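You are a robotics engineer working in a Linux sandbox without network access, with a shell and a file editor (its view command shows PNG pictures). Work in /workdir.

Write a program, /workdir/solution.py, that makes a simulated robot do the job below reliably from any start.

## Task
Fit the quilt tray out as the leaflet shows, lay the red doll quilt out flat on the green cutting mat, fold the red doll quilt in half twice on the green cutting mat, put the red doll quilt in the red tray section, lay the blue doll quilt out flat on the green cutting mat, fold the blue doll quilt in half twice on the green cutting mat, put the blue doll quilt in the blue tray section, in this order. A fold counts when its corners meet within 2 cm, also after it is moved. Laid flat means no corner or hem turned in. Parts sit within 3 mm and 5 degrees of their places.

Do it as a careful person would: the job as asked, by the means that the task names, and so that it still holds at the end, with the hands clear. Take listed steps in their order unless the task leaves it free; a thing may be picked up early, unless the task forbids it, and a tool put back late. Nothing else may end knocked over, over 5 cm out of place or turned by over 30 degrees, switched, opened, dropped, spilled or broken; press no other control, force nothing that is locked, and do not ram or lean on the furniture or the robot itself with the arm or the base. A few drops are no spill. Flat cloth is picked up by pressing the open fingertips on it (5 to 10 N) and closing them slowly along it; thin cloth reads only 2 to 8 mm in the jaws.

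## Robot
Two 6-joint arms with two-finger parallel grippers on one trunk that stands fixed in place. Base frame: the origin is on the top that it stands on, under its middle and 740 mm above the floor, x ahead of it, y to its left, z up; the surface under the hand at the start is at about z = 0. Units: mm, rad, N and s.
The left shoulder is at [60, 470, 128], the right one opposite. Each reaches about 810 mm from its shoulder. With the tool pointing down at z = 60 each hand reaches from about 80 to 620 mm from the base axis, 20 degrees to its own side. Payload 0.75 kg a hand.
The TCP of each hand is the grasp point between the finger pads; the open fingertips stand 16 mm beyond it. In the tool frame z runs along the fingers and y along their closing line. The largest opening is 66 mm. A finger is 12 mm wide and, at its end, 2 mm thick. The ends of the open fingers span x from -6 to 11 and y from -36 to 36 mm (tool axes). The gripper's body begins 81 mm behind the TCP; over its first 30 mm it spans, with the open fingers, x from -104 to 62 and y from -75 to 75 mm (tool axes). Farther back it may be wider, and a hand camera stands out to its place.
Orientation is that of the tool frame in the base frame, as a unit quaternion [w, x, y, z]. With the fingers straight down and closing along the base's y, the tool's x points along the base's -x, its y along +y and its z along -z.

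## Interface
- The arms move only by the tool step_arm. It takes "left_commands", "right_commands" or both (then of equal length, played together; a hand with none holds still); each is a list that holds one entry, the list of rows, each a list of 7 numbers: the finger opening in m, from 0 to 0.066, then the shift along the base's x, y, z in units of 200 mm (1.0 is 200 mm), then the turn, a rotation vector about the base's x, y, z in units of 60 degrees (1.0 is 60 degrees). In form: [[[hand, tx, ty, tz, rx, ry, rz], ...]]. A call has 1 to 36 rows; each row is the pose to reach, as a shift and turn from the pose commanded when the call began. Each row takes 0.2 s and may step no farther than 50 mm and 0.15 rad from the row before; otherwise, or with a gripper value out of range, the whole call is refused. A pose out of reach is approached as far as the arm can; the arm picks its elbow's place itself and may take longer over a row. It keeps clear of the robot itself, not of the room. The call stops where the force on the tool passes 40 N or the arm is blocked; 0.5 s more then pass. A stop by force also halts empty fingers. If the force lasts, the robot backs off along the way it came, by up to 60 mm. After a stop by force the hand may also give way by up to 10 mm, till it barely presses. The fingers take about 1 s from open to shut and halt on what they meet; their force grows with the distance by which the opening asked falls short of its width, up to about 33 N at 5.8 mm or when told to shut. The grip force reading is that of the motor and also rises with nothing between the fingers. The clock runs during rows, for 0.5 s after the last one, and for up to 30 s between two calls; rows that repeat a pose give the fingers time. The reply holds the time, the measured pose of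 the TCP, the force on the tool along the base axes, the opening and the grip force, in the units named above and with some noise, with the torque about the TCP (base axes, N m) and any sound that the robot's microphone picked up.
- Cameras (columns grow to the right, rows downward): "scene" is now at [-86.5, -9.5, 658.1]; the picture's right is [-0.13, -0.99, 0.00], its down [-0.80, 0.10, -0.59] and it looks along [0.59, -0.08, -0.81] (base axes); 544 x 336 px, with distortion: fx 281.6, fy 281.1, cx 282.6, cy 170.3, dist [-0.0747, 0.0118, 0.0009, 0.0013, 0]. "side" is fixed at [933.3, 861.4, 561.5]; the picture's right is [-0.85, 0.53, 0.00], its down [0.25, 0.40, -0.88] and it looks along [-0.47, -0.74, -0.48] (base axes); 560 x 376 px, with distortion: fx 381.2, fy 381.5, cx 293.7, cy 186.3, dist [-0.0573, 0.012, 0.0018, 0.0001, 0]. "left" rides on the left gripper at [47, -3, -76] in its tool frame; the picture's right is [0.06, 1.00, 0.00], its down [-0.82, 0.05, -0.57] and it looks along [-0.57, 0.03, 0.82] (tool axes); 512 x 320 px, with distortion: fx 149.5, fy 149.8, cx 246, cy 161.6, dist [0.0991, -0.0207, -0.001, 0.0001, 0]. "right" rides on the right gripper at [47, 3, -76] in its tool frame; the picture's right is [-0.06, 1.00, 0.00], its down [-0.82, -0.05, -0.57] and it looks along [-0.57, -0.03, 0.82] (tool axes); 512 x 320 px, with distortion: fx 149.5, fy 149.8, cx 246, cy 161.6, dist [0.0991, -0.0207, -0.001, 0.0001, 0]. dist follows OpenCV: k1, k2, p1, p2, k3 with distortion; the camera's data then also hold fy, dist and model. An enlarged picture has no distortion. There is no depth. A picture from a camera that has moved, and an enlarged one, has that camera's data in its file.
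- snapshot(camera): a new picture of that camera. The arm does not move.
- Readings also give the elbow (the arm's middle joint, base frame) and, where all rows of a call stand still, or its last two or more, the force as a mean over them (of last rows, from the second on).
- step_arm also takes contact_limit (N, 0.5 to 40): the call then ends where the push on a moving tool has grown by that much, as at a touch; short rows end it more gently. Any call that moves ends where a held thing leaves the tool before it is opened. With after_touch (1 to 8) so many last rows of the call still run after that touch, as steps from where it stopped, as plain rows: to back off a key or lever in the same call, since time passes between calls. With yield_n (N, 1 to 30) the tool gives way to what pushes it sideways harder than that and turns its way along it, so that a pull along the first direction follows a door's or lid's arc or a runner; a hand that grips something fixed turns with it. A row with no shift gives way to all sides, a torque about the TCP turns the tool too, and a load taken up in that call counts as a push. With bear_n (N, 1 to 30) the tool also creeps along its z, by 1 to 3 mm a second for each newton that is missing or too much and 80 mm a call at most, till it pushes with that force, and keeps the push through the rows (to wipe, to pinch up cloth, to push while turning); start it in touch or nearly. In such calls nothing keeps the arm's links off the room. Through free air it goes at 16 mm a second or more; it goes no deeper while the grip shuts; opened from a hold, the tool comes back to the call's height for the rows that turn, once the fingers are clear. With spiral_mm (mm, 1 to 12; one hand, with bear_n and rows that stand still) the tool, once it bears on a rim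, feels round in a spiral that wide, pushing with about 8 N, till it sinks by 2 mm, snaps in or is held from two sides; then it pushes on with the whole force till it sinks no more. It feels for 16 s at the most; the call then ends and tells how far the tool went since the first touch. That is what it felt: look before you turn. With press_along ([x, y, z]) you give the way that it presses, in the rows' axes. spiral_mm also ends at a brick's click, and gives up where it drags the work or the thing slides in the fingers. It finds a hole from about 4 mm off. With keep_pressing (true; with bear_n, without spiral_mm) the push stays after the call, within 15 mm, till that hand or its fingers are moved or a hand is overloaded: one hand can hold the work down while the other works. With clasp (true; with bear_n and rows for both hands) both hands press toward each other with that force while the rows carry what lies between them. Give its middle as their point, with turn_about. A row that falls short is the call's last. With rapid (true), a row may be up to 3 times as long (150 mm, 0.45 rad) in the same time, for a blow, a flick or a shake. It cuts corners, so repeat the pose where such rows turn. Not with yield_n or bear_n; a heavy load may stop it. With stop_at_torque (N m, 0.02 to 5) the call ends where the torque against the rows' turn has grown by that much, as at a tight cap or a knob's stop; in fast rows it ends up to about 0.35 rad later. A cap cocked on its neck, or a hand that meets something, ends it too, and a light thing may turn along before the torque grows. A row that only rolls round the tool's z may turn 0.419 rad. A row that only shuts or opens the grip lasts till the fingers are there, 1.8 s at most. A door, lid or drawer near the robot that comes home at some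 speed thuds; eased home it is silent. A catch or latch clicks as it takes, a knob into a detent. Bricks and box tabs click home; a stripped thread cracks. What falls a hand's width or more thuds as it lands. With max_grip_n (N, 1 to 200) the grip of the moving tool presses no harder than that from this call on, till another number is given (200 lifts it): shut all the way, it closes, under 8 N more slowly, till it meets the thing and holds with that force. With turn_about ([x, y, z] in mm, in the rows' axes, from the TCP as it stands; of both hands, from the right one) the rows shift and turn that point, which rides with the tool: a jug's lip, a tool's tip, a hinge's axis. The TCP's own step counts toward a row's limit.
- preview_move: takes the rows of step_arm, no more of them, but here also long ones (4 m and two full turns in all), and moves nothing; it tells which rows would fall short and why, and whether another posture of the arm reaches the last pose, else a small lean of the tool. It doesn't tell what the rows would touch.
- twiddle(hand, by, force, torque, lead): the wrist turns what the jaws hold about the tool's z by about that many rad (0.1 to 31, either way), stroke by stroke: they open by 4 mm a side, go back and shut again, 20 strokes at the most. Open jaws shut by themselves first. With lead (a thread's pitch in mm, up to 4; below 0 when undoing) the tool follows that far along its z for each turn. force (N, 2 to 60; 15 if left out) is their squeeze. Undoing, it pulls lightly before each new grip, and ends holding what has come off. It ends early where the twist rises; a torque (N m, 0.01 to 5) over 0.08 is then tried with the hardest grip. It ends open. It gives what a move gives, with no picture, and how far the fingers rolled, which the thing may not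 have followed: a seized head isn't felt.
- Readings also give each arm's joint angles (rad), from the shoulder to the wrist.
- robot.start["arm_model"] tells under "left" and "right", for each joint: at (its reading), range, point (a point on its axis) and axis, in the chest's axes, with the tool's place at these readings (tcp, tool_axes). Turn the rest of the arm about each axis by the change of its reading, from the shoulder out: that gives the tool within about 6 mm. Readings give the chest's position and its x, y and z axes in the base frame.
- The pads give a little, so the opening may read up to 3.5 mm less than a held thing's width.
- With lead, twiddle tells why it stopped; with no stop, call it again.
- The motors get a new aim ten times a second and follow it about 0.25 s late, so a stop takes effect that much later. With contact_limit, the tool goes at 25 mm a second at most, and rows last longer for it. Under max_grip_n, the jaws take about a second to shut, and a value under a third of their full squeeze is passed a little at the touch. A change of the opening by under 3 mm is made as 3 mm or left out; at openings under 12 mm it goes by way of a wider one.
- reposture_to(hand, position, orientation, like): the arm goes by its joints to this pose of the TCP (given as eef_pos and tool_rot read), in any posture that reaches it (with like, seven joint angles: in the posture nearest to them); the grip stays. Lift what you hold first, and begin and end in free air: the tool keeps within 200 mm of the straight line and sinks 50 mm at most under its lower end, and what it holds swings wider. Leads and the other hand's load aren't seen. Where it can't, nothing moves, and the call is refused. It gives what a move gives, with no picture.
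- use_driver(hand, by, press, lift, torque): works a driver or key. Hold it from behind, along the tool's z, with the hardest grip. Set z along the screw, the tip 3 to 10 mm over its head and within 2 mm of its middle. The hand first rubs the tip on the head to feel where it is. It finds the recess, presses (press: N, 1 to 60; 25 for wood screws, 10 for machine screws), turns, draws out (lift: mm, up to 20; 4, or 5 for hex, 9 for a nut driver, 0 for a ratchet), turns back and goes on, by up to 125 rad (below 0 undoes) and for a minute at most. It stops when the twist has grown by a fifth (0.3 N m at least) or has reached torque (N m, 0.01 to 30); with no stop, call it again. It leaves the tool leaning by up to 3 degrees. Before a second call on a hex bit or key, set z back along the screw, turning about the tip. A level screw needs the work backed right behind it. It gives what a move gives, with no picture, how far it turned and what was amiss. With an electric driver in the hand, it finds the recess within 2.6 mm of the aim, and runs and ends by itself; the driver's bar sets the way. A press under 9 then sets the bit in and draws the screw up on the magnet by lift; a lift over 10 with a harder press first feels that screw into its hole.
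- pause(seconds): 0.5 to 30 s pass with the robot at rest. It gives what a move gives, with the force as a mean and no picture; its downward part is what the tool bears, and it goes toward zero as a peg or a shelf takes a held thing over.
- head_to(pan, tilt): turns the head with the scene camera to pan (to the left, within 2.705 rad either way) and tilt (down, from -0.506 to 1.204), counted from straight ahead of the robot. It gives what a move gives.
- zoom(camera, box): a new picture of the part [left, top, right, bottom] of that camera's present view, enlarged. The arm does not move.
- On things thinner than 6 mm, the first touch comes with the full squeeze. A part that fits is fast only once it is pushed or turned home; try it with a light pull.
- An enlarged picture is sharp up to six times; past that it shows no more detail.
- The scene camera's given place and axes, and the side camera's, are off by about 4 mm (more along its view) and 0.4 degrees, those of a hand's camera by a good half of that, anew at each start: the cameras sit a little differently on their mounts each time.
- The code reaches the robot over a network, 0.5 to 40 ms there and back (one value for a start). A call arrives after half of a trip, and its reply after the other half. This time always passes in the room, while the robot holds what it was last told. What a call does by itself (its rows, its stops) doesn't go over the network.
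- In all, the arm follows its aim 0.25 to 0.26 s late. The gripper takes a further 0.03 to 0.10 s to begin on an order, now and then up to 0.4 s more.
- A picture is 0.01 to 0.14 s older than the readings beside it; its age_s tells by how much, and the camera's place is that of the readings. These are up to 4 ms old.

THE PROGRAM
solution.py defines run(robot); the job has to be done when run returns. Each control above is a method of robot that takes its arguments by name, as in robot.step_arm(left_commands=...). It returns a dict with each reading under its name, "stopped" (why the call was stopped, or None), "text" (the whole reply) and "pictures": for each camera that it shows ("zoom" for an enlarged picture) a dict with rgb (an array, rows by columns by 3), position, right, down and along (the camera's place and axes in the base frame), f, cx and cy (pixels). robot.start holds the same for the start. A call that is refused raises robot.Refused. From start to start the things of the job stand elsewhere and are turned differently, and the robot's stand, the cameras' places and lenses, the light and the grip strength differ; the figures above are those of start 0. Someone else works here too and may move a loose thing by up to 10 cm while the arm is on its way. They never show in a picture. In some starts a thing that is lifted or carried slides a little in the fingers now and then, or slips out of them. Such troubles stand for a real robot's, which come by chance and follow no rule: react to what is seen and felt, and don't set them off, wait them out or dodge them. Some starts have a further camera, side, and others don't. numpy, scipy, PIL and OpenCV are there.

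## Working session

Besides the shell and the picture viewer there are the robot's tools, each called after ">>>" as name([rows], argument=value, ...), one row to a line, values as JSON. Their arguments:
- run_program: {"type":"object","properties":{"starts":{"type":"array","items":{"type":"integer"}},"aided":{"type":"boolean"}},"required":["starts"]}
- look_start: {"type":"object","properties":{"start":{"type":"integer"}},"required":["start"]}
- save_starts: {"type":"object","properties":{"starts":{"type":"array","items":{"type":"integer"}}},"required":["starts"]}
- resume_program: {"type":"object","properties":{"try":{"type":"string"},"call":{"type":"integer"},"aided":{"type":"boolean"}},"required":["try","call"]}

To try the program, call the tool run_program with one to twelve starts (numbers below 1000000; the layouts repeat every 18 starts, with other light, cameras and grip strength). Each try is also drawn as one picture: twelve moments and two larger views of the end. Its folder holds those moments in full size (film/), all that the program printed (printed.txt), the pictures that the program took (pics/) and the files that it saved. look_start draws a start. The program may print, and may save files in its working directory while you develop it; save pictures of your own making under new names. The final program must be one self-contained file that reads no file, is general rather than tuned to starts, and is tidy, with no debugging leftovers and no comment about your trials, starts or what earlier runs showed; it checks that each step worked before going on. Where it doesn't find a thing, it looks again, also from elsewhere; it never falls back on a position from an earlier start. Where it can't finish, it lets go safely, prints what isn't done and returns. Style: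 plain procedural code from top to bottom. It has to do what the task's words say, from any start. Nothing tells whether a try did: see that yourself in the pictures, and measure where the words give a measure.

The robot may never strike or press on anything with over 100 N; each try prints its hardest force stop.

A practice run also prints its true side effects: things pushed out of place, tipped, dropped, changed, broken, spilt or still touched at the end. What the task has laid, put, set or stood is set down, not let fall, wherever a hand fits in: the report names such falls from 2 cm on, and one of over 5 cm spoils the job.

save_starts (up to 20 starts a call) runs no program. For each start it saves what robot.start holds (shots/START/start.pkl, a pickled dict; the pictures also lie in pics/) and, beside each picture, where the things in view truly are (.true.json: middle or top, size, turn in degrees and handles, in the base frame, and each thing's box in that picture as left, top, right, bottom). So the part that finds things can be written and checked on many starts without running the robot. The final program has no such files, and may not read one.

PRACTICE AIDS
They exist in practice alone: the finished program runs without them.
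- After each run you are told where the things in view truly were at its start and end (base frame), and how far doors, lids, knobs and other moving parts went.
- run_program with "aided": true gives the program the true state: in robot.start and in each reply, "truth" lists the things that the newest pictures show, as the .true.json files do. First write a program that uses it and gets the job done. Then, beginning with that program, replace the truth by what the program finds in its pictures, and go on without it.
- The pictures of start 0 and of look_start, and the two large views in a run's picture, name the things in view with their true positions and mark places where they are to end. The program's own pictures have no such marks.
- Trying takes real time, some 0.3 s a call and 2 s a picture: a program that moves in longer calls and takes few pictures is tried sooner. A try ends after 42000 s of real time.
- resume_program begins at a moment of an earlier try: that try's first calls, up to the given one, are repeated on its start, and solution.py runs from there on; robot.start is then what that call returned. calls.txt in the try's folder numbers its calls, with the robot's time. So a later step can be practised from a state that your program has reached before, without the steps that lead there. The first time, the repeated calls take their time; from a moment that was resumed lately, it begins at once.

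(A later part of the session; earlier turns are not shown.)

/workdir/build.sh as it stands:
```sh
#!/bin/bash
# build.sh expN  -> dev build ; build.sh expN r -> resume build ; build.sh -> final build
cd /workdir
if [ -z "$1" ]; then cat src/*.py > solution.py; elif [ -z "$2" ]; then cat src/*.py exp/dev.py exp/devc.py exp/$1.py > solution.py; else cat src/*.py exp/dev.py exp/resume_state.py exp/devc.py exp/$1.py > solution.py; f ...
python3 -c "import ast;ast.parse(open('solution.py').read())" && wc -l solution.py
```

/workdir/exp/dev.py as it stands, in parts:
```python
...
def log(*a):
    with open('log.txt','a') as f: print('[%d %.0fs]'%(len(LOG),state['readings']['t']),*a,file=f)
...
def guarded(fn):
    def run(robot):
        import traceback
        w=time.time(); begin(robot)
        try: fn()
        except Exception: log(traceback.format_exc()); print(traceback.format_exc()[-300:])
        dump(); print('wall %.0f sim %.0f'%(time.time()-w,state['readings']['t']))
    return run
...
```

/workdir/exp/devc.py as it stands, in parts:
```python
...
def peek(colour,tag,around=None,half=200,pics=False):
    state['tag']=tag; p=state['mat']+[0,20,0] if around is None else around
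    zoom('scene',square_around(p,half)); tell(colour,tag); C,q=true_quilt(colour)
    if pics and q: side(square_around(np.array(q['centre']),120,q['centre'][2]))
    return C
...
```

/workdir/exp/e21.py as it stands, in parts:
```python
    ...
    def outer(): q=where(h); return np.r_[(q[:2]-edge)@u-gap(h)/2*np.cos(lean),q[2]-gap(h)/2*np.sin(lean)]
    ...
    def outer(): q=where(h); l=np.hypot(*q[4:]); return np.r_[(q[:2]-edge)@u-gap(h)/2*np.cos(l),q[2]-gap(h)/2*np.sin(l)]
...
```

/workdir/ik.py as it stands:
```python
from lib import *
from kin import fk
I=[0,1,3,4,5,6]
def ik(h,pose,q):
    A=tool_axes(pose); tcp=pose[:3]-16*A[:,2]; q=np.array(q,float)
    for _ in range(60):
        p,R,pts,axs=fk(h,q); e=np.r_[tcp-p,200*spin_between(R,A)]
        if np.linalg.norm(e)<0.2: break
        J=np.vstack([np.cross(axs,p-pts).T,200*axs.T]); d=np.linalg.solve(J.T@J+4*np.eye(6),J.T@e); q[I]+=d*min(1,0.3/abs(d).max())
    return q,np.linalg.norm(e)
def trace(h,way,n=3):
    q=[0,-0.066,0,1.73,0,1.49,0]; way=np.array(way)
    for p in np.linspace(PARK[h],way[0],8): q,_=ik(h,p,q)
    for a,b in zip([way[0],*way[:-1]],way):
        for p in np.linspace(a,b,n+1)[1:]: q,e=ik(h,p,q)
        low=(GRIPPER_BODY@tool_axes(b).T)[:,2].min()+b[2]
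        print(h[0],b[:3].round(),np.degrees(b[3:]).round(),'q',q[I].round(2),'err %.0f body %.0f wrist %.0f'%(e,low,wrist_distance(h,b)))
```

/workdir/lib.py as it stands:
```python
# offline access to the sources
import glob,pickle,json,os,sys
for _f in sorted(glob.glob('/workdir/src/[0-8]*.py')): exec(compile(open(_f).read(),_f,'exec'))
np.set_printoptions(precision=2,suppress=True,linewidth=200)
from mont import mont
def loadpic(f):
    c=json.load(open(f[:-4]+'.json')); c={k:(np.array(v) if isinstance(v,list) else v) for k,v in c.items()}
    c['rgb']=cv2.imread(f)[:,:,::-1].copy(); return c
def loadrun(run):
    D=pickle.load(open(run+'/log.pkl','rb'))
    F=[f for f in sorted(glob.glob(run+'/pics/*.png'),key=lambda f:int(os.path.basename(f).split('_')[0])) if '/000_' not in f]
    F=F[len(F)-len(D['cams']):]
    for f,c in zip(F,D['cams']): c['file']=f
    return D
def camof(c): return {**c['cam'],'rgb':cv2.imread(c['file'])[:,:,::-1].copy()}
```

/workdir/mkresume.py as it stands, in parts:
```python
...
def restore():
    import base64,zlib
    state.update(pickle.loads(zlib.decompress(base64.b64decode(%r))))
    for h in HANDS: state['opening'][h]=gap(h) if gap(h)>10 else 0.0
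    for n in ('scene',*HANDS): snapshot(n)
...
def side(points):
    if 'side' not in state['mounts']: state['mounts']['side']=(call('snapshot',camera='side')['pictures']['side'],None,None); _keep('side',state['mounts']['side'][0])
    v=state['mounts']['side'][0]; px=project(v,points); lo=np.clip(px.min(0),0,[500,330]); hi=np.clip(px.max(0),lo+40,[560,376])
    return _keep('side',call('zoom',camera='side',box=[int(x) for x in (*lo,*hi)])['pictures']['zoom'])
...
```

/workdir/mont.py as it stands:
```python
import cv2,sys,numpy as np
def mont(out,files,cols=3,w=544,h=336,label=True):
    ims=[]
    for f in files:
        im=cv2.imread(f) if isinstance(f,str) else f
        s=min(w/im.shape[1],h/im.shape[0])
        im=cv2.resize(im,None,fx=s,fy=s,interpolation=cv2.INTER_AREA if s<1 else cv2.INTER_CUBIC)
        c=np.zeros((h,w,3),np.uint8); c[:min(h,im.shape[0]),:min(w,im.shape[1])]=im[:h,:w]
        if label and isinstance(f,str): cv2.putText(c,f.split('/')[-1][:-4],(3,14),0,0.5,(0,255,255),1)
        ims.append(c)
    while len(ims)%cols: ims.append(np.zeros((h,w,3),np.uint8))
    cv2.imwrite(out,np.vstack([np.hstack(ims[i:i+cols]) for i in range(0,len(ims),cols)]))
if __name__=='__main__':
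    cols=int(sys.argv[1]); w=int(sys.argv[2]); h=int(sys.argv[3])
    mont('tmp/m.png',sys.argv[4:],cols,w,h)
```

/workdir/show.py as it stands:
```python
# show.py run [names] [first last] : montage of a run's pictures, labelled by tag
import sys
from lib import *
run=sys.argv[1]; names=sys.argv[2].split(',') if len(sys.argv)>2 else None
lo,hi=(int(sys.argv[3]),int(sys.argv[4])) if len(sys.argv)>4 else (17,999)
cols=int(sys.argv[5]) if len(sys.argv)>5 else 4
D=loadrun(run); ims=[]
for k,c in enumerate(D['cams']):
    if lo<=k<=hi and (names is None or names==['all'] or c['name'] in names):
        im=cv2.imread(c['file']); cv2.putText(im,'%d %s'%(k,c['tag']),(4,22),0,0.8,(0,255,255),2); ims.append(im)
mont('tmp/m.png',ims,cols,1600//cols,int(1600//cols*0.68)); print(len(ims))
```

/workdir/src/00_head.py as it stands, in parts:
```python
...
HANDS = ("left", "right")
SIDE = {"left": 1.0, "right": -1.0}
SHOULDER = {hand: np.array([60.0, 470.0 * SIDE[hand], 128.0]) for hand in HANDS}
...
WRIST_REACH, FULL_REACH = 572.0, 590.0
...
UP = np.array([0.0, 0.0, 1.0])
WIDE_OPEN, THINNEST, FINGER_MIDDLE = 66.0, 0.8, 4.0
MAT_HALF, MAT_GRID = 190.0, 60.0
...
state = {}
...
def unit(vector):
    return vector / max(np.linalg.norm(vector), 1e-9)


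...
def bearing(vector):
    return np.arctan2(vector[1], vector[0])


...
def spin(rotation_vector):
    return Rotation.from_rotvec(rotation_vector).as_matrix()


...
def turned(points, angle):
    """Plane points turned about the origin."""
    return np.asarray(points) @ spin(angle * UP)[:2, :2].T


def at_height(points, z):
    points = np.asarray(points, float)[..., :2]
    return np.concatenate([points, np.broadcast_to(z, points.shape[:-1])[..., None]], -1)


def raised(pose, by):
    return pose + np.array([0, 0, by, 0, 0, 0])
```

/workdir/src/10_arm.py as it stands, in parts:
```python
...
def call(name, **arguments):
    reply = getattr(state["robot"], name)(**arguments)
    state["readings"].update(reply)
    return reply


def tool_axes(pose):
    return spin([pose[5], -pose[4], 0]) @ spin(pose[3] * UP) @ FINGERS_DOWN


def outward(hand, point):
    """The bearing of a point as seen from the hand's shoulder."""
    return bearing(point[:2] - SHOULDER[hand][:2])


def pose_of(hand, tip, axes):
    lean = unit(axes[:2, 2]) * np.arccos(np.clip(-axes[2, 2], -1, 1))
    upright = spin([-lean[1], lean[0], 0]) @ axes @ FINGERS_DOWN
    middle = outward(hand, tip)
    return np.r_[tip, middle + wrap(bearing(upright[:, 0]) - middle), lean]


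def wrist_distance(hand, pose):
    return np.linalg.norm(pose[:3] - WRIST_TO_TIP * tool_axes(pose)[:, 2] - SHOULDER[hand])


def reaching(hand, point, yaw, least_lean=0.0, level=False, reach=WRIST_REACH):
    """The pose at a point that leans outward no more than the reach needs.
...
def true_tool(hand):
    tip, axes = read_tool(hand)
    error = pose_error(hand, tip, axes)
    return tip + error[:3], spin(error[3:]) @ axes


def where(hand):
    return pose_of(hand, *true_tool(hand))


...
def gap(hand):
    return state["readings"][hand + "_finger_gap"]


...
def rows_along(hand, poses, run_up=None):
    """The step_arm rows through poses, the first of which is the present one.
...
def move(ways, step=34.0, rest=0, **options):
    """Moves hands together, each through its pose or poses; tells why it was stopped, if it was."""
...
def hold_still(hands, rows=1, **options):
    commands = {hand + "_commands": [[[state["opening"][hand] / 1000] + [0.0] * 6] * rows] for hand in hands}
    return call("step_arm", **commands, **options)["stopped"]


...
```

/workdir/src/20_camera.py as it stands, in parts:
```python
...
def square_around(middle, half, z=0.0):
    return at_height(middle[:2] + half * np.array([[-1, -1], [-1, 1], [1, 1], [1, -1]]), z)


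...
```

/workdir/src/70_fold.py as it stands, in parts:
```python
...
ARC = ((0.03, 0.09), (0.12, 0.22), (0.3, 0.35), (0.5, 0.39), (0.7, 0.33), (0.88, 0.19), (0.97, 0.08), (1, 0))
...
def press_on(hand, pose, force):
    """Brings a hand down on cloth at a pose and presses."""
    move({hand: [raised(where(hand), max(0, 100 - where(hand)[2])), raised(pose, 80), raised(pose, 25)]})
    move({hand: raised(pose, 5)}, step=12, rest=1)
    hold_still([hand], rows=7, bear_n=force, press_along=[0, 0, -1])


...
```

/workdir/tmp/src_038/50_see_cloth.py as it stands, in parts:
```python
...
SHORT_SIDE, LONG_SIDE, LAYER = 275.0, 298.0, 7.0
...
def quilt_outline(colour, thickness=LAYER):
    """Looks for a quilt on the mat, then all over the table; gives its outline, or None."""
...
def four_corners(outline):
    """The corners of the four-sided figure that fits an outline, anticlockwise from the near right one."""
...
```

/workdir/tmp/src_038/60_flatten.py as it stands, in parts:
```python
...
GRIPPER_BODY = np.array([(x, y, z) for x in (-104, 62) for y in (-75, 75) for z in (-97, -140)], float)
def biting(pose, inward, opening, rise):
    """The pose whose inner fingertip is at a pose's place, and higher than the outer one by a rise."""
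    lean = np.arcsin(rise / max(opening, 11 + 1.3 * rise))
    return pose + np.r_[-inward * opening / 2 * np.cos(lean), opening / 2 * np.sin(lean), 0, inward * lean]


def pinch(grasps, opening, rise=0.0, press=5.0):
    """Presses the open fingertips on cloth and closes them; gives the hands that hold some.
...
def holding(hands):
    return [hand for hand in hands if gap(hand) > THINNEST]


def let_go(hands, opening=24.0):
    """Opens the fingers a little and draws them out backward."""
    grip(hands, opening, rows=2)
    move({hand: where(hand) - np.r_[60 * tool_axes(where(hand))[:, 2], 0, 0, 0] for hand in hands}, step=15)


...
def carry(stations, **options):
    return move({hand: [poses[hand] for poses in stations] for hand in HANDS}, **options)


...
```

View /workdir/start0/pics/000_scene.png

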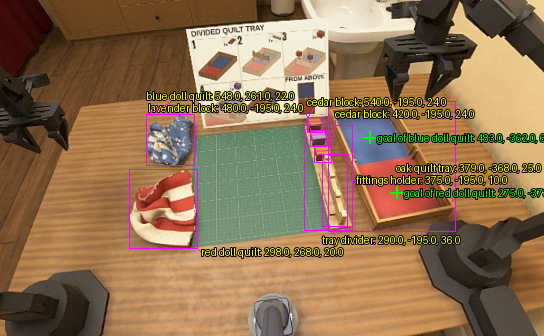

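```bash
cd /workdir
cat > exp/gfold.py <<'E'
def tilted(hand, pose, rotation_vector):
    return pose_of(hand, pose[:3], spin(rotation_vector) @ tool_axes(pose))

def stage(colour,tag,pics=False):
    C=peek(colour,tag,(where('left')+where('right'))/2,190)
    if C is None: return
    out=[]
    for h in HANDS:
        tip,axes=true_tool(h); k=np.argsort(np.linalg.norm(C-tip,axis=1))[:2]; out.append((h[0],tip.round().astype(int).tolist(),[(int(j),((C[j]-tip)@axes).round().astype(int).tolist()) for j in k],gap(h)))
    log('STAGE',tag,out)
    if pics: side(square_around((where('left')+where('right'))/2+[30,0,0,0,0,0],130,20))

def fold(colour,corners,layers,tilt,insets=(20,20),skew=0.,bite=26.,rise=0.,press=5.,high=0.39,low=15.,extra=3.,pics=False,opening=38.):
    near_right, far_right, far_left, near_left = corners
    inward, along = unit(near_right + near_left - far_right - far_left), unit(near_left - near_right)
    shifts = np.outer([-insets[0], insets[1]], along)
    starts = np.array([far_left, far_right]) + shifts + bite * inward
    ends = np.array([near_left, near_right]) + shifts - skew * along - (bite + extra) * inward
    grasps = {}
    for hand, tip, other in zip(HANDS, starts, starts[::-1]):
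        for lean in np.arange(0, 0.85, 0.03):
            pose = np.r_[tip, 0, bearing(along) - np.pi / 2 - SIDE[hand] * np.pi / 2, -SIDE[hand] * along * lean]
            bulk = (-SIDE[hand] * (GRIPPER_BODY @ tool_axes(pose).T)[:, :2] @ along).max()
            if wrist_distance(hand, biting(pose, inward, 0, rise)) < WRIST_REACH and bulk < np.linalg.norm(other - tip) / 2 - 12: break
        grasps[hand] = pose, inward
    if len(pinch(grasps, opening, rise, press)) == 2:
        stage(colour,'shut',pics)
        axis = np.cross(UP, np.r_[inward, 0])
        length = np.linalg.norm(ends - starts, axis=1).mean(); first=-np.arcsin(rise / (11 + 1.3 * rise)); ways={}
        for hand, start, end in zip(HANDS, starts, ends):
            ways[hand] = [tilted(hand, np.r_[start + share * (end - start), 4+(low-4) * share + height/0.39*high * length, grasps[hand][0][3:]],
                                 axis * np.interp(share, (0, 0.3, 1), (first, 0, tilt))) for share, height in ARC]
        move(ways, step=20, rest=2)
        stage(colour,'end',pics)
        kept = len(holding(HANDS)) == 2
        commands={}; ws=np.linspace(0,20,5)
        for hand in HANDS:
            now=where(hand); y=tool_axes(now)[:,1]; y=y*np.sign(y[2])
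            rows=rows_along(hand,[now+np.r_[y*w/2,0,0,0] for w in [*ws,20,20]])
            commands[hand+'_commands']=[[[w/1000,*r[1:]] for w,r in zip([*ws[1:],20],rows)]]; state['opening'][hand]=20.
        call('step_arm',**commands)
        stage(colour,'open',pics)
        move({hand: where(hand) - np.r_[60 * tool_axes(where(hand))[:, 2], 0, 0, 0] for hand in HANDS}, step=15)
        stage(colour,'out',pics); state['phase']='fold%d'%layers
        return kept
    let_go(HANDS); return False

def slide(start,end,turn,height,bulge=0.):
    hand=min(HANDS,key=lambda h:max(np.linalg.norm(p-SHOULDER[h][:2]) for p in (start,end)))
    yaw=outward(hand,(start+end)/2)-turn/2
    state["opening"][hand] = WIDE_OPEN
    press_on(hand, reaching(hand, at_height(start, height), yaw, level=True), 5.0)
    way = [reaching(hand, at_height(start + share * (end - start)+[0,bulge*np.sin(np.pi*share)], where(hand)[2]), yaw + share * turn, level=True,reach=585)
           for share in np.linspace(0, 1, 9)[1:]]
    move({hand: way}, step=10, rest=1, bear_n=5.0, press_along=[0, 0, -1])
    move({hand: raised(where(hand), 50)}, step=15); state['phase']='slide'
def corners_of(colour,th=LAYER): return four_corners(quilt_outline(colour,th))
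def yaw_off(c): return bearing(c[1]+c[2]-c[0]-c[3])
E
cat > exp/g1_.py <<'E'
def main():
    restore(); m=state['mat'][:2]
    c=corners_of('red'); slide(c.mean(0),m+[-20,28],-np.pi/2-yaw_off(c),0,40)
    c=corners_of('red'); slide(c.mean(0),m+[-35,20],-np.pi/2-yaw_off(c),0,40)
    c=corners_of('red'); fold('red',c,1,0.85,skew=9.,pics=True)
    c=corners_of('red',16); slide(c.mean(0),np.array([m[0]-36,0]),-np.pi/2-yaw_off(c),12)
    c=corners_of('red',16); fold('red',c,2,0.55,insets=(22,36),bite=25.,rise=11.,press=4.,high=0.45,low=27.,extra=4.,pics=True,opening=40.)
    c=corners_of('red',24); side(square_around(c.mean(0),110,10))
run=guarded(main)
E
cat exp/gfold.py exp/g1_.py > exp/g1.py; ./build.sh g1 r
```

```text
1796 solution.py
```

>>> resume_program(try="031_start2", call=82, aided=true)

```text
start 2: the program ran to its end; ended at 245 s after 66 calls; force stops 0; side effects: none; picture: runs/040_start2/film.png
truly, at the start (base frame, mm): oak quilt tray middle [382.0, -418.0, 25.0], turned -91.0 degrees; tray divider middle [291.0, -233.0, 36.0], turned 0.0 degrees; cedar block middle [421.0, -234.0, 24.0], turned 0.0 degrees; lavender block middle [481.0, -234.0, 24.0], turned 0.0 degrees; cedar block middle [541.0, -234.0, 24.0], turned 0.0 degrees; red doll quilt middle [298.0, 218.0, 20.0], its own corners [[296.0, 214.0, 3.0], [377.0, 276.0, 10.0], [418.0, 149.0, 22.0], [221.0, 128.0, 3.0]], 35% lying open; green cutting mat top [380.0, -50.0, 0.0], turned -90.0 degrees; red tray section top [278.0, -416.0, 6.0], turned -91.0 degrees; blue doll quilt middle [548.0, 211.0, 22.0], its own corners [[460.0, 215.0, 3.0], [576.0, 277.0, 3.0], [668.0, 195.0, 9.0], [546.0, 214.0, 74.0]], 28% lying open; blue tray section top [486.0, -420.0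, 6.0], turned -91.0 degrees; fittings holder middle [376.0, -233.0, 10.0], turned -90.0 degrees
truly, at the end (base frame, mm): oak quilt tray middle [382.0, -418.0, 25.0], turned -91.0 degrees; tray divider middle [294.0, -241.0, 36.0], turned 0.0 degrees; cedar block middle [423.0, -235.0, 24.0], turned 0.0 degrees; lavender block middle [483.0, -234.0, 24.0], turned 0.0 degrees; cedar block middle [543.0, -234.0, 24.0], turned 0.0 degrees; red doll quilt middle [284.0, -18.0, 17.0], its own corners [[210.0, 18.0, 9.0], [219.0, 25.0, 28.0], [195.0, 15.0, 4.0], [196.0, 1.0, 10.0]], 25% lying open; green cutting mat top [380.0, -50.0, 0.0], turned -90.0 degrees; red tray section top [278.0, -416.0, 6.0], turned -91.0 degrees; blue doll quilt middle [548.0, 211.0, 22.0], its own corners [[460.0, 215.0, 3.0], [576.0, 277.0, 3.0], [668.0, 195.0, 9.0], [548.0, 209.0, 72.0]], 28% lying open; blue tray section top [486.0, -420.0, 6.0], turned -91.0 degrees; fittings holder middle [378.0, -235.0, 10.0], turned -90.0 degrees; quilt tray leaflet middle [690.0, -100.0, 133.0], turned -90.0 degrees; thumb nut middle [45.0, -30.0, -247.0], turned -90.0 degrees; thumb nut middle [45.0, -150.0, -247.0], turned -90.0 degrees; thumb nut middle [45.0, -90.0, -247.0], turned -90.0 degrees; thumb nut middle [45.0, -210.0, -247.0], turned -90.0 degrees
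wall 413 sim 245
```

```bash
cd /workdir; grep -E "TRUE|SEEN|STAGE|PINCH|Error|line|stop" runs/040_start2/log.txt | cut -c1-230; python3 show.py runs/040_start2 all 3 99 5
```

```text
[4 148s] TRUE red  [[170, 112, 3], [189, -181, 7], [467, -167, 6], [444, 128, 13]] open 1.0 top 13.0
[4 148s] SEEN [[191, -186], [468, -170], [449, 130], [179, 114]] [278. 300. 270. 301.] rough 6
[11 164s] TRUE red slide [[282, 159, 4], [164, 4, 7], [372, -178, 6], [509, 7, 13]] open 0.74 top 34.0
[11 164s] SEEN [[161, -5], [367, -187], [515, 10], [313, 153]] [276. 247. 247. 219.] rough 20
[18 179s] TRUE red slide [[363, 144, 3], [181, 72, 7], [282, -186, 6], [486, -97, 14]] open 0.71 top 36.0
[18 179s] SEEN [[277, -189], [491, -101], [372, 135], [178, 73]] [232. 264. 204. 279.] rough 8
[24 191s] PINCH {'left': ('(355.1 107.3 0.0 | -69.3 1.2 -3.2)', 4.9), 'right': ('(459.7 -90.8 0.0 | 110.7 -1.2 3.2)', 6.1)}
[25 191s] TRUE red shut [[354, 138, 15], [182, 73, 7], [281, -186, 6], [469, -97, 16]] open 0.69 top 38.0
[25 191s] STAGE shut [('l', [359, 109, 4], [(0, [28, 5, -12]), (1, [29, -178, -6])], 4.9), ('r', [466, -89, 4], [(3, [8, 0, -12]), (2, [26, 207, -9])], 6.1)]
[29 195s] TRUE red end [[199, 81, 15], [181, 73, 6], [281, -186, 6], [286, -178, 25]] open 0.4 top 41.0
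[29 195s] STAGE end [('l', [213, 52, 16], [(0, [32, -3, -4]), (1, [30, -22, -12])], 4.6), ('r', [294, -165, 19], [(3, [8, 3, -14]), (2, [15, 22, -7])], 1.9)]
[32 196s] TRUE red open [[193, 75, 23], [182, 73, 7], [281, -186, 6], [293, -178, 20]] open 0.41 top 40.0
[32 196s] STAGE open [('l', [220, 58, 19], [(0, [24, -10, -19]), (1, [26, -29, -17])], 20.5), ('r', [303, -166, 21], [(3, [6, 10, -10]), (2, [9, 29, -11])], 20.1)]
[35 198s] TRUE red out [[184, 71, 12], [182, 73, 6], [281, -187, 5], [288, -180, 10]] open 0.41 top 39.0
[35 198s] STAGE out [('l', [176, 42, 58], [(0, [27, -23, 42]), (1, [30, -29, 45])], 20.5), ('r', [262, -186, 62], [(3, [5, 21, 54]), (2, [9, 31, 51])], 20.1)]
[39 206s] TRUE red fold1 [[184, 71, 12], [182, 73, 6], [281, -187, 5], [288, -180, 10]] open 0.41 top 39.0
[39 206s] SEEN [[275, -189], [392, -144], [288, 104], [176, 76]] [125. 269. 116. 284.] rough 10
[46 224s] TRUE red slide [[407, 116, 10], [408, 128, 6], [189, 15, 5], [196, 12, 10]] open 0.39 top 36.0
[46 224s] SEEN [[239, -115], [464, 26], [407, 119], [190, 15]] [266. 109. 242. 139.] rough 27
[52 237s] PINCH {'left': ('(393.4 86.6 0.0 | -69.3 14.6 -38.6)', 27.0), 'right': ('(429.0 48.0 0.0 | 110.7 -17.0 45.0)', 26.2)}
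[53 237s] TRUE red shut [[411, 118, 17], [415, 127, 4], [189, 15, 5], [196, 12, 10]] open 0.39 top 31.0
[53 237s] STAGE shut [('l', [413, 94, 14], [(0, [13, 2, -21]), (1, [25, 12, -20])], 27.0), ('r', [445, 57, 11], [(0, [-44, 9, 54]), (1, [-37, 1, 67])], 26.2)]
[56 240s] TRUE red end pack at [185.  13.] order [2 3 1 0] d [[1, -13], [40, 10], [27, 3]] z [ 6. 10. 39. 55.] top 55.0 SPREAD 45
[56 240s] STAGE end [('l', [227, 8, 42], [(1, [14, 1, -6]), (0, [0, -4, -22])], 8.0), ('r', [255, -64, 41], [(1, [-56, -2, 73]), (0, [-71, 3, 59])], 1.9)]
[59 242s] TRUE red open pack at [185.  13.] order [2 3 1 0] d [[1, -14], [53, 17], [30, 13]] z [ 6. 10. 36. 48.] top 54.0 SPREAD 61
[59 242s] STAGE open [('l', [236, 14, 39], [(1, [15, 4, -3]), (0, [6, -10, -23])], 20.1), ('r', [273, -63, 49], [(1, [-53, 7, 84]), (0, [-73, 21, 74])], 20.5)]
[62 244s] TRUE red out pack at [185.  13.] order [2 0 3 1] d [[15, 3], [1, -14], [24, 11]] z [ 4.  9. 10. 29.] top 45.0 SPREAD 34
[62 244s] STAGE out [('l', [203, 38, 84], [(1, [15, -26, 48]), (0, [18, -45, 61])], 20.1), ('r', [269, -113, 81], [(3, [-51, 68, 132]), (1, [-63, 32, 142])], 20.5)]
[65 245s] TRUE red fold2 pack at [185.  13.] order [2 0 3 1] d [[15, 3], [1, -14], [24, 10]] z [ 4.  9. 10. 28.] top 45.0 SPREAD 33
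[65 245s] SEEN [[217, -97], [360, -66], [316, 74], [188, 18]] [147. 147. 140. 119.] rough 9
26
```

View /workdir/tmp/m.png

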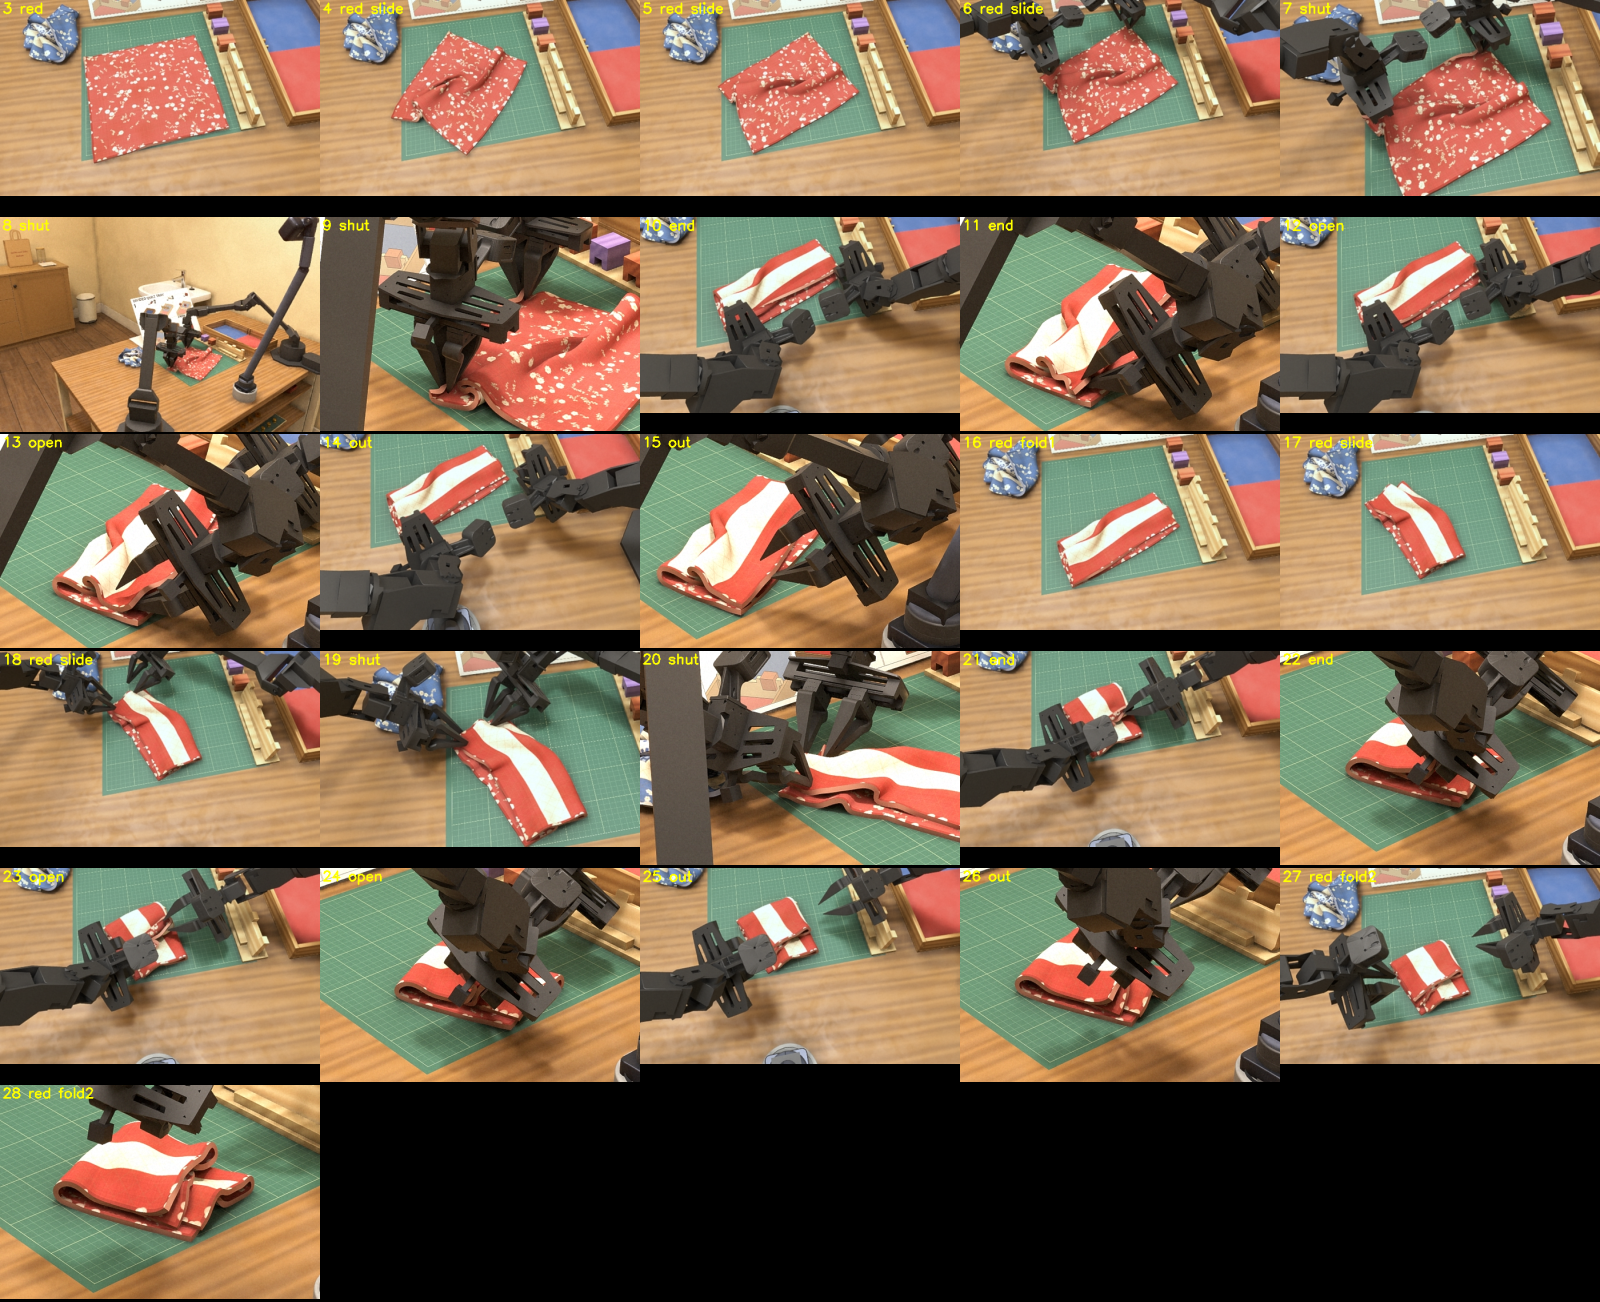

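```bash
cd /workdir; ls runs | tail -2
```

```text
039_start2
040_start2
```

```bash
cd /workdir; grep -nE "^\[(4[7-9]|5[0-6]) " runs/040_start2/log.txt | grep -vE "pic|TRUE|SEEN|STAGE" | cut -c1-250; python3 - <<'E'
from lib import *
D=loadrun('runs/040_start2'); print(D['log'][51]['r']['text'][:900])
mont('tmp/m.png',[cv2.imread(D['cams'][k]['file']) for k in (19,20,9,28)],2,700,480)
E
```

```text
68:[47 231s]   move left (410.2 95.9 40.5 | -69.3 0.6 -46.3) err (-4.8 2.8 -8.9 | 0.4 -0.6 0.2) F [0.9, -0.8, 3.0] gap 40.3 
69:[47 231s]   move right (445.9 57.3 40.5 | 110.7 -30.9 37.3) err (-1.8 0.3 -9.0 | -0.5 8.0 11.8) F [-10.0, -8.1, 1.8] gap 39.9 
71:[49 232s]   move left (410.2 95.9 14.5 | -69.3 0.6 -46.3) err (1.8 -1.3 0.4 | 0.1 -0.0 -0.2) F [-6.3, 4.1, 3.3] gap 40.3 
72:[49 232s]   move right (445.9 57.3 14.5 | 110.7 -30.9 37.3) err (0.4 -1.7 -3.5 | -1.3 8.2 12.5) F [10.3, 7.8, 5.8] gap 40.3 
73:[50 234s]   hold left {'bear_n': 4.0, 'press_along': [0, 0, -1]} (413.9 93.8 13.2 | -69.3 0.8 -47.0) F [-7.1, 6.1, 7.7] gap 39.9 0.0 
74:[51 236s]   hold right {'bear_n': 4.0, 'press_along': [0, 0, -1]} (446.7 55.8 10.7 | 108.6 -22.6 50.3) F [7.7, 5.1, 8.1] gap 40.7 1.6 
75:[52 237s] PINCH {'left': ('(393.4 86.6 0.0 | -69.3 14.6 -38.6)', 27.0), 'right': ('(429.0 48.0 0.0 | 110.7 -17.0 45.0)', 26.2)}
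80:[55 240s]   move left (222.6 8.7 27.0 | -81.2 37.7 -26.9) err (4.8 -1.0 14.7 | -0.2 -2.0 -0.6) F [0.8, 3.6, 1.0] gap 8.0 
81:[55 240s]   move right (251.3 -67.3 27.0 | 125.1 2.0 59.1) err (4.0 3.6 14.3 | 0.0 -2.5 -3.3) F [0.5, 4.7, 1.1] gap 1.9 
t: 236.7
left_eef_pos: [416.4, 108.8, 17.7]
left_tool_rot: [0.199, 0.539, 0.732, -0.366]
left_wrist_force: [-4.7, 2.9, 4.3]
left_torque: [0.16, -0.2, 0.11]
left_finger_gap: 27.0
left_gripper_force: 0.6
left_joint angles: [0.511, 0.562, 0.0, 1.745, 1.169, 0.873, -1.583]
left_elbow: [244.1, 367.0, 350.2]
right_eef_pos: [452.5, 55.0, 3.5]
right_tool_rot: [-0.225, 0.761, -0.489, -0.362]
right_wrist_force: [0.6, 0.4, 6.0]
right_torque: [0.2, 0.19, -0.13]
right_finger_gap: 26.2
right_gripper_force: 0.0
right_joint angles: [0.7, 1.225, 0.0, 0.489, 0.888, 1.283, -1.506]
right_elbow: [291.0, -274.9, 174.0]
right hand out of reach, approached as far as the arm can: row 2 (row 2: joint 2 at its end (1 is at the shoulder); short by 4.0 mm and 0.122 rad)
left joints allow a turn about the tool's z of: [1.396, -4.538]
right joints allow a turn about the tool's z of: [4.538, -1.396]
chest position: [0.
```

View /workdir/tmp/m.png

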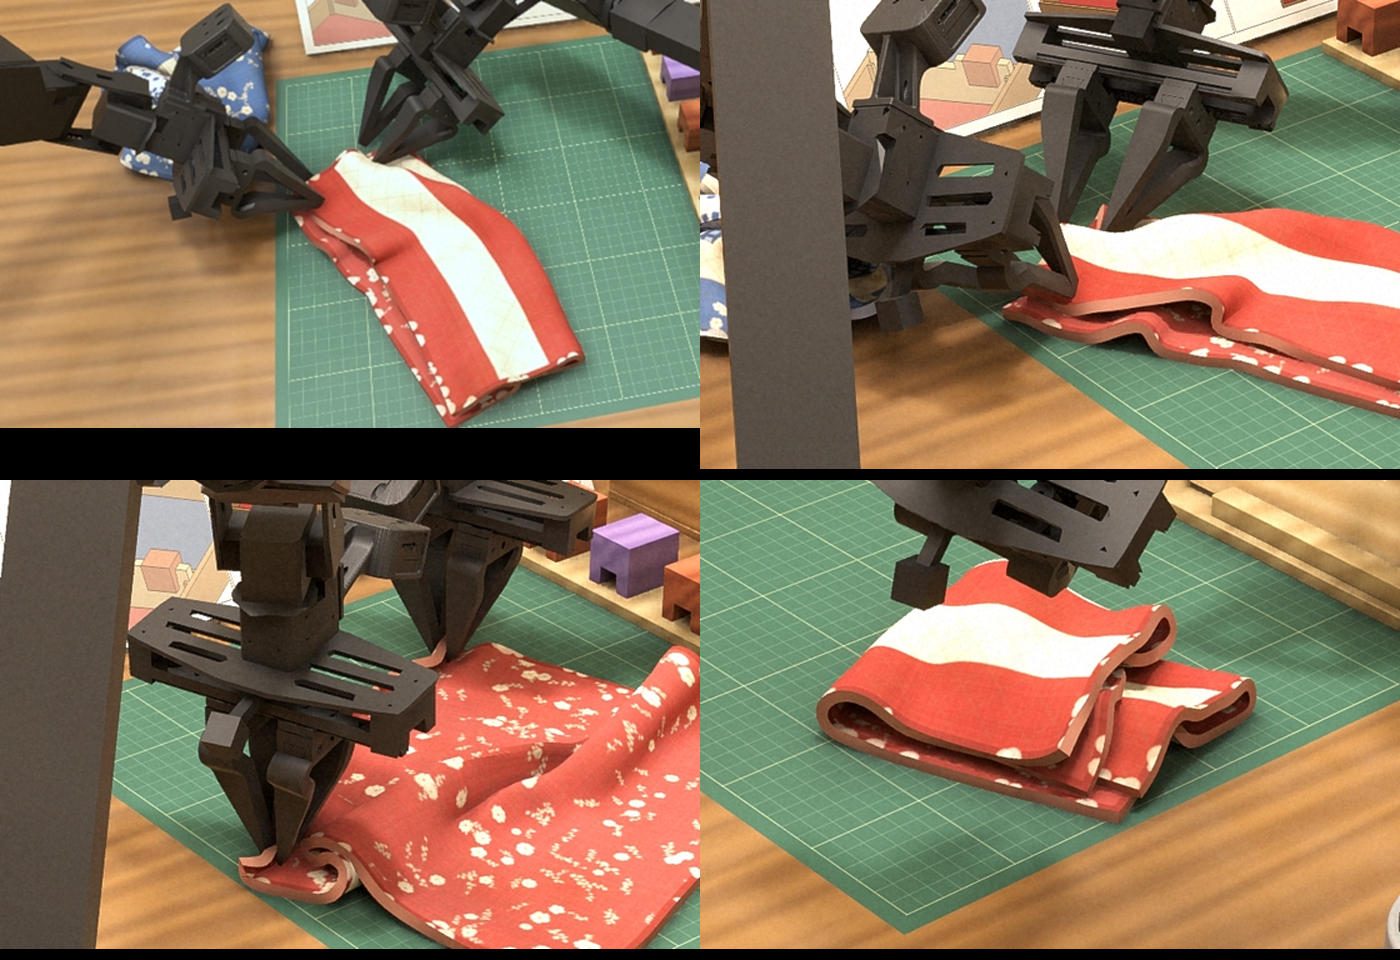

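```bash
cd /workdir
cat >> exp/gfold.py <<'E'
def swing(points,middle,goal,turn,height,yaw):
    """both hands press on cloth and carry it rigidly"""
    def poses(share,z):
        return {h:reaching(h,at_height(middle+share*(goal-middle)+turned(p-middle,share*turn),z[h]),yaw+share*turn,reach=578) for h,p in zip(HANDS,points)}
    state['opening'].update({h:40. for h in HANDS})
    first=poses(0,{h:height for h in HANDS})
    move({h:[raised(where(h),max(0,100-where(h)[2])),raised(p,80),raised(p,25)] for h,p in first.items()})
    move({h:raised(p,5) for h,p in first.items()},step=12,rest=1)
    hold_still(HANDS,rows=7,bear_n=4.,press_along=[0,0,-1])
    z={h:where(h)[2] for h in HANDS}
    carry([poses(s,z) for s in np.linspace(0,1,9)[1:]],step=12,rest=1,bear_n=4.,press_along=[0,0,-1])
    peek('red','swung'); side(square_around(goal,200,60))
    move({h:raised(where(h),50) for h in HANDS},step=15); state['phase']='swing'
def turn_strip(c):
    nr,fr,fl,nl=c; along=unit(nl-nr); across=turned(along,-np.pi/2); L=np.linalg.norm(nl-nr)
    swing([nl-55*along+42*across,nr+55*along+65*across],c.mean(0),np.array([state['mat'][0]-MAT_HALF+5+L/2,0]),-bearing(along),12,bearing(along))
E
cat > exp/g1_.py <<'E'
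def main():
    restore(); m=state['mat'][:2]
    c=corners_of('red'); fold('red',c,1,0.85,skew=9.,pics=True)
    turn_strip(corners_of('red',16))
    c=corners_of('red',16); fold('red',c,2,0.55,insets=(24,40),bite=25.,rise=11.,press=4.,high=0.45,low=24.,extra=4.,pics=True,opening=40.)
    c=corners_of('red',24); side(square_around(c.mean(0),110,10))
run=guarded(main)
E
cat exp/gfold.py exp/g1_.py > exp/g1.py; ./build.sh g1 r
```

```text
1810 solution.py
```

>>> resume_program(try="031_start2", call=82, aided=true)

```text
start 2: the program ran to its end; ended at 218 s after 53 calls; force stops 0; side effects: none; picture: runs/041_start2/film.png
truly, at the start (base frame, mm): oak quilt tray middle [382.0, -418.0, 25.0], turned -91.0 degrees; tray divider middle [291.0, -233.0, 36.0], turned 0.0 degrees; cedar block middle [421.0, -234.0, 24.0], turned 0.0 degrees; lavender block middle [481.0, -234.0, 24.0], turned 0.0 degrees; cedar block middle [541.0, -234.0, 24.0], turned 0.0 degrees; red doll quilt middle [298.0, 218.0, 20.0], its own corners [[296.0, 214.0, 3.0], [377.0, 276.0, 10.0], [418.0, 149.0, 22.0], [221.0, 128.0, 3.0]], 35% lying open; green cutting mat top [380.0, -50.0, 0.0], turned -90.0 degrees; red tray section top [278.0, -416.0, 6.0], turned -91.0 degrees; blue doll quilt middle [548.0, 211.0, 22.0], its own corners [[460.0, 215.0, 3.0], [576.0, 277.0, 3.0], [668.0, 195.0, 9.0], [546.0, 214.0, 74.0]], 28% lying open; blue tray section top [486.0, -420.0, 6.0], turned -91.0 degrees; fittings holder middle [376.0, -233.0, 10.0], turned -90.0 degrees
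truly, at the end (base frame, mm): oak quilt tray middle [382.0, -418.0, 25.0], turned -91.0 degrees; tray divider middle [291.0, -233.0, 36.0], turned 0.0 degrees; cedar block middle [421.0, -234.0, 24.0], turned 0.0 degrees; lavender block middle [481.0, -234.0, 24.0], turned 0.0 degrees; cedar block middle [541.0, -234.0, 24.0], turned 0.0 degrees; red doll quilt middle [272.0, 0.0, 12.0], its own corners [[224.0, 69.0, 23.0], [189.0, 60.0, 7.0], [182.0, 49.0, 8.0], [211.0, 73.0, 12.0]], 29% lying open; green cutting mat top [380.0, -50.0, 0.0], turned -90.0 degrees; red tray section top [278.0, -416.0, 6.0], turned -91.0 degrees; blue doll quilt middle [548.0, 211.0, 22.0], its own corners [[460.0, 215.0, 3.0], [576.0, 277.0, 3.0], [668.0, 195.0, 9.0], [546.0, 214.0, 74.0]], 28% lying open; blue tray section top [486.0, -420.0, 6.0], turned -91.0 degrees; fittings holder middle [376.0, -233.0, 10.0], turned -90.0 degrees
wall 328 sim 218
```

```bash
cd /workdir; grep -E "TRUE|SEEN|STAGE|PINCH|Error|line|stop|bear" runs/041_start2/log.txt | cut -c1-200; python3 show.py runs/041_start2 all 3 99 5
```

```text
[4 148s] TRUE red  [[170, 112, 3], [189, -181, 7], [467, -167, 6], [444, 128, 13]] open 1.0 top 13.0
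[4 148s] SEEN [[191, -186], [468, -170], [449, 130], [178, 114]] [278. 300. 271. 301.] rough 5
[8 155s]   hold left {'bear_n': 5.0, 'press_along': [0, 0, -1]} (444.3 110.8 3.2 | -87.9 0.2 -0.3) F [2.6, -2.1, 8.8] gap 38.0 0.0 
[9 157s]   hold right {'bear_n': 5.0, 'press_along': [0, 0, -1]} (461.5 -150.2 3.5 | 92.1 0.3 0.2) F [0.6, 0.1, 8.6] gap 38.8 0.5 
[10 159s] PINCH {'left': ('(423.8 108.4 0.0 | -87.6 0.0 -0.0)', 4.6), 'right': ('(441.6 -151.3 0.0 | 92.4 -0.0 0.0)', 2.7)}
[11 159s] TRUE red shut [[183, 118, 3], [197, -180, 7], [446, -167, 12], [428, 127, 2]] open 0.94 top 16.0
[11 159s] STAGE shut [('l', [428, 109, 4], [(3, [18, 1, 2]), (0, [19, -245, -2])], 4.6), ('r', [445, -152, 4], [(2, [15, 0, -8]), (1, [19, 249, -5])], 2.7)]
[15 163s] TRUE red end [[184, 118, 4], [196, -180, 7], [210, -190, 24], [209, 107, 15]] open 0.53 top 24.0
[15 163s] STAGE end [('l', [208, 88, 16], [(3, [19, 0, 2]), (0, [30, -24, -9])], 4.6), ('r', [219, -173, 18], [(2, [16, 2, -11]), (1, [5, 23, -10])], 2.3)]
[18 164s] TRUE red open [[184, 118, 3], [196, -180, 7], [212, -182, 31], [199, 99, 35]] open 0.52 top 35.0
[18 164s] STAGE open [('l', [214, 87, 23], [(3, [13, -1, -19]), (0, [32, -35, -8])], 20.5), ('r', [226, -171, 27], [(2, [10, 6, -14]), (1, [8, 34, -10])], 19.8)]
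[21 166s] TRUE red out [[184, 118, 3], [196, -180, 6], [206, -187, 8], [181, 102, 17]] open 0.53 top 18.0
[21 166s] STAGE out [('l', [169, 84, 61], [(3, [16, -25, 39]), (0, [32, -34, 51])], 20.5), ('r', [182, -175, 66], [(1, [7, 37, 50]), (2, [14, 29, 55])], 19.8)]
[24 173s] TRUE red fold1 [[184, 118, 3], [196, -180, 6], [206, -187, 8], [181, 102, 17]] open 0.53 top 18.0
[24 173s] SEEN [[197, -191], [332, -177], [316, 123], [181, 119]] [135. 300. 134. 311.] rough 10
[27 180s]   hold left {'bear_n': 4.0, 'press_along': [0, 0, -1]} (225.1 67.0 7.1 | 93.0 -0.4 -0.1) F [-0.7, -0.5, 7.1] gap 40.3 0.0 
[27 180s]   hold right {'bear_n': 4.0, 'press_along': [0, 0, -1]} (260.6 -129.4 7.9 | 92.7 0.0 0.3) F [-1.9, -2.3, 8.8] gap 39.5 0.2 
[29 186s] TRUE red swung [[490, 60, 4], [195, 64, 7], [188, 55, 7], [475, 61, 18]] open 0.51 top 18.0
[33 191s] TRUE red swing [[491, 60, 3], [195, 64, 7], [187, 55, 8], [477, 62, 16]] open 0.52 top 17.0
[33 191s] SEEN [[193, -72], [485, -78], [484, 60], [186, 69]] [292. 138. 298. 141.] rough 9
[37 200s]   hold left {'bear_n': 4.0, 'press_along': [0, 0, -1]} (479.4 34.9 11.7 | -86.8 -14.1 -37.8) F [2.7, 0.4, 8.0] gap 38.8 0.2 
[38 201s]   hold right {'bear_n': 4.0, 'press_along': [0, 0, -1]} (478.9 -37.6 11.8 | 92.9 -17.7 42.6) F [3.8, 1.6, 7.0] gap 38.8 0.0 
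[39 203s] PINCH {'left': ('(460.1 36.4 0.0 | -87.0 2.0 -37.8)', 6.8), 'right': ('(457.8 -37.5 0.0 | 93.0 -2.2 41.2)', 7.2)}
[40 203s] TRUE red shut [[469, 56, 2], [201, 61, 7], [194, 52, 8], [471, 59, 16]] open 0.48 top 19.0
[40 203s] STAGE shut [('l', [465, 35, 11], [(0, [21, 6, -8]), (3, [15, 2, -20])], 6.8), ('r', [469, -39, 10], [(0, [-62, -20, 70]), (3, [-74, -17, 62])], 7.2)]
[43 208s] TRUE red end pack at [176.  57.] order [1 2 0 3] d [[-7, -10], [37, 10], [28, 13]] z [ 7.  8. 20. 28.] top 32.0 SPREAD 48
[43 208s] STAGE end [('l', [210, 44, 26], [(0, [22, 0, -9]), (3, [17, -3, -20])], 3.8), ('r', [209, -29, 17], [(2, [-70, 31, 39]), (1, [-75, 25, 48])], 3.4)]
[46 210s] TRUE red open pack at [180.  58.] order [1 2 0 3] d [[-7, -10], [38, 7], [29, 12]] z [ 7.  8. 28. 29.] top 29.0 SPREAD 48
[46 210s] STAGE open [('l', [223, 45, 28], [(0, [14, -4, -15]), (3, [15, -11, -22])], 19.8), ('r', [218, -28, 20], [(2, [-71, 37, 40]), (0, [-76, -13, 52])], 20.1)]
[49 212s] TRUE red out pack at [179.  58.] order [1 2 3 0] d [[-7, -11], [22, 13], [35, 9]] z [ 7.  8. 12. 23.] top 28.0 SPREAD 47
[49 212s] STAGE out [('l', [197, 81, 68], [(0, [17, -10, 46]), (3, [22, -27, 45])], 19.8), ('r', [199, -70, 59], [(2, [-78, 39, 98]), (1, [-83, 32, 108])], 20.1)]
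[52 218s] TRUE red fold2 pack at [179.  58.] order [1 2 3 0] d [[-7, -11], [22, 13], [35, 9]] z [ 7.  8. 12. 23.] top 28.0 SPREAD 47
[52 218s] SEEN [[186, -79], [337, -70], [335, 72], [173, 71]] [151. 142. 162. 151.] rough 18
26
```

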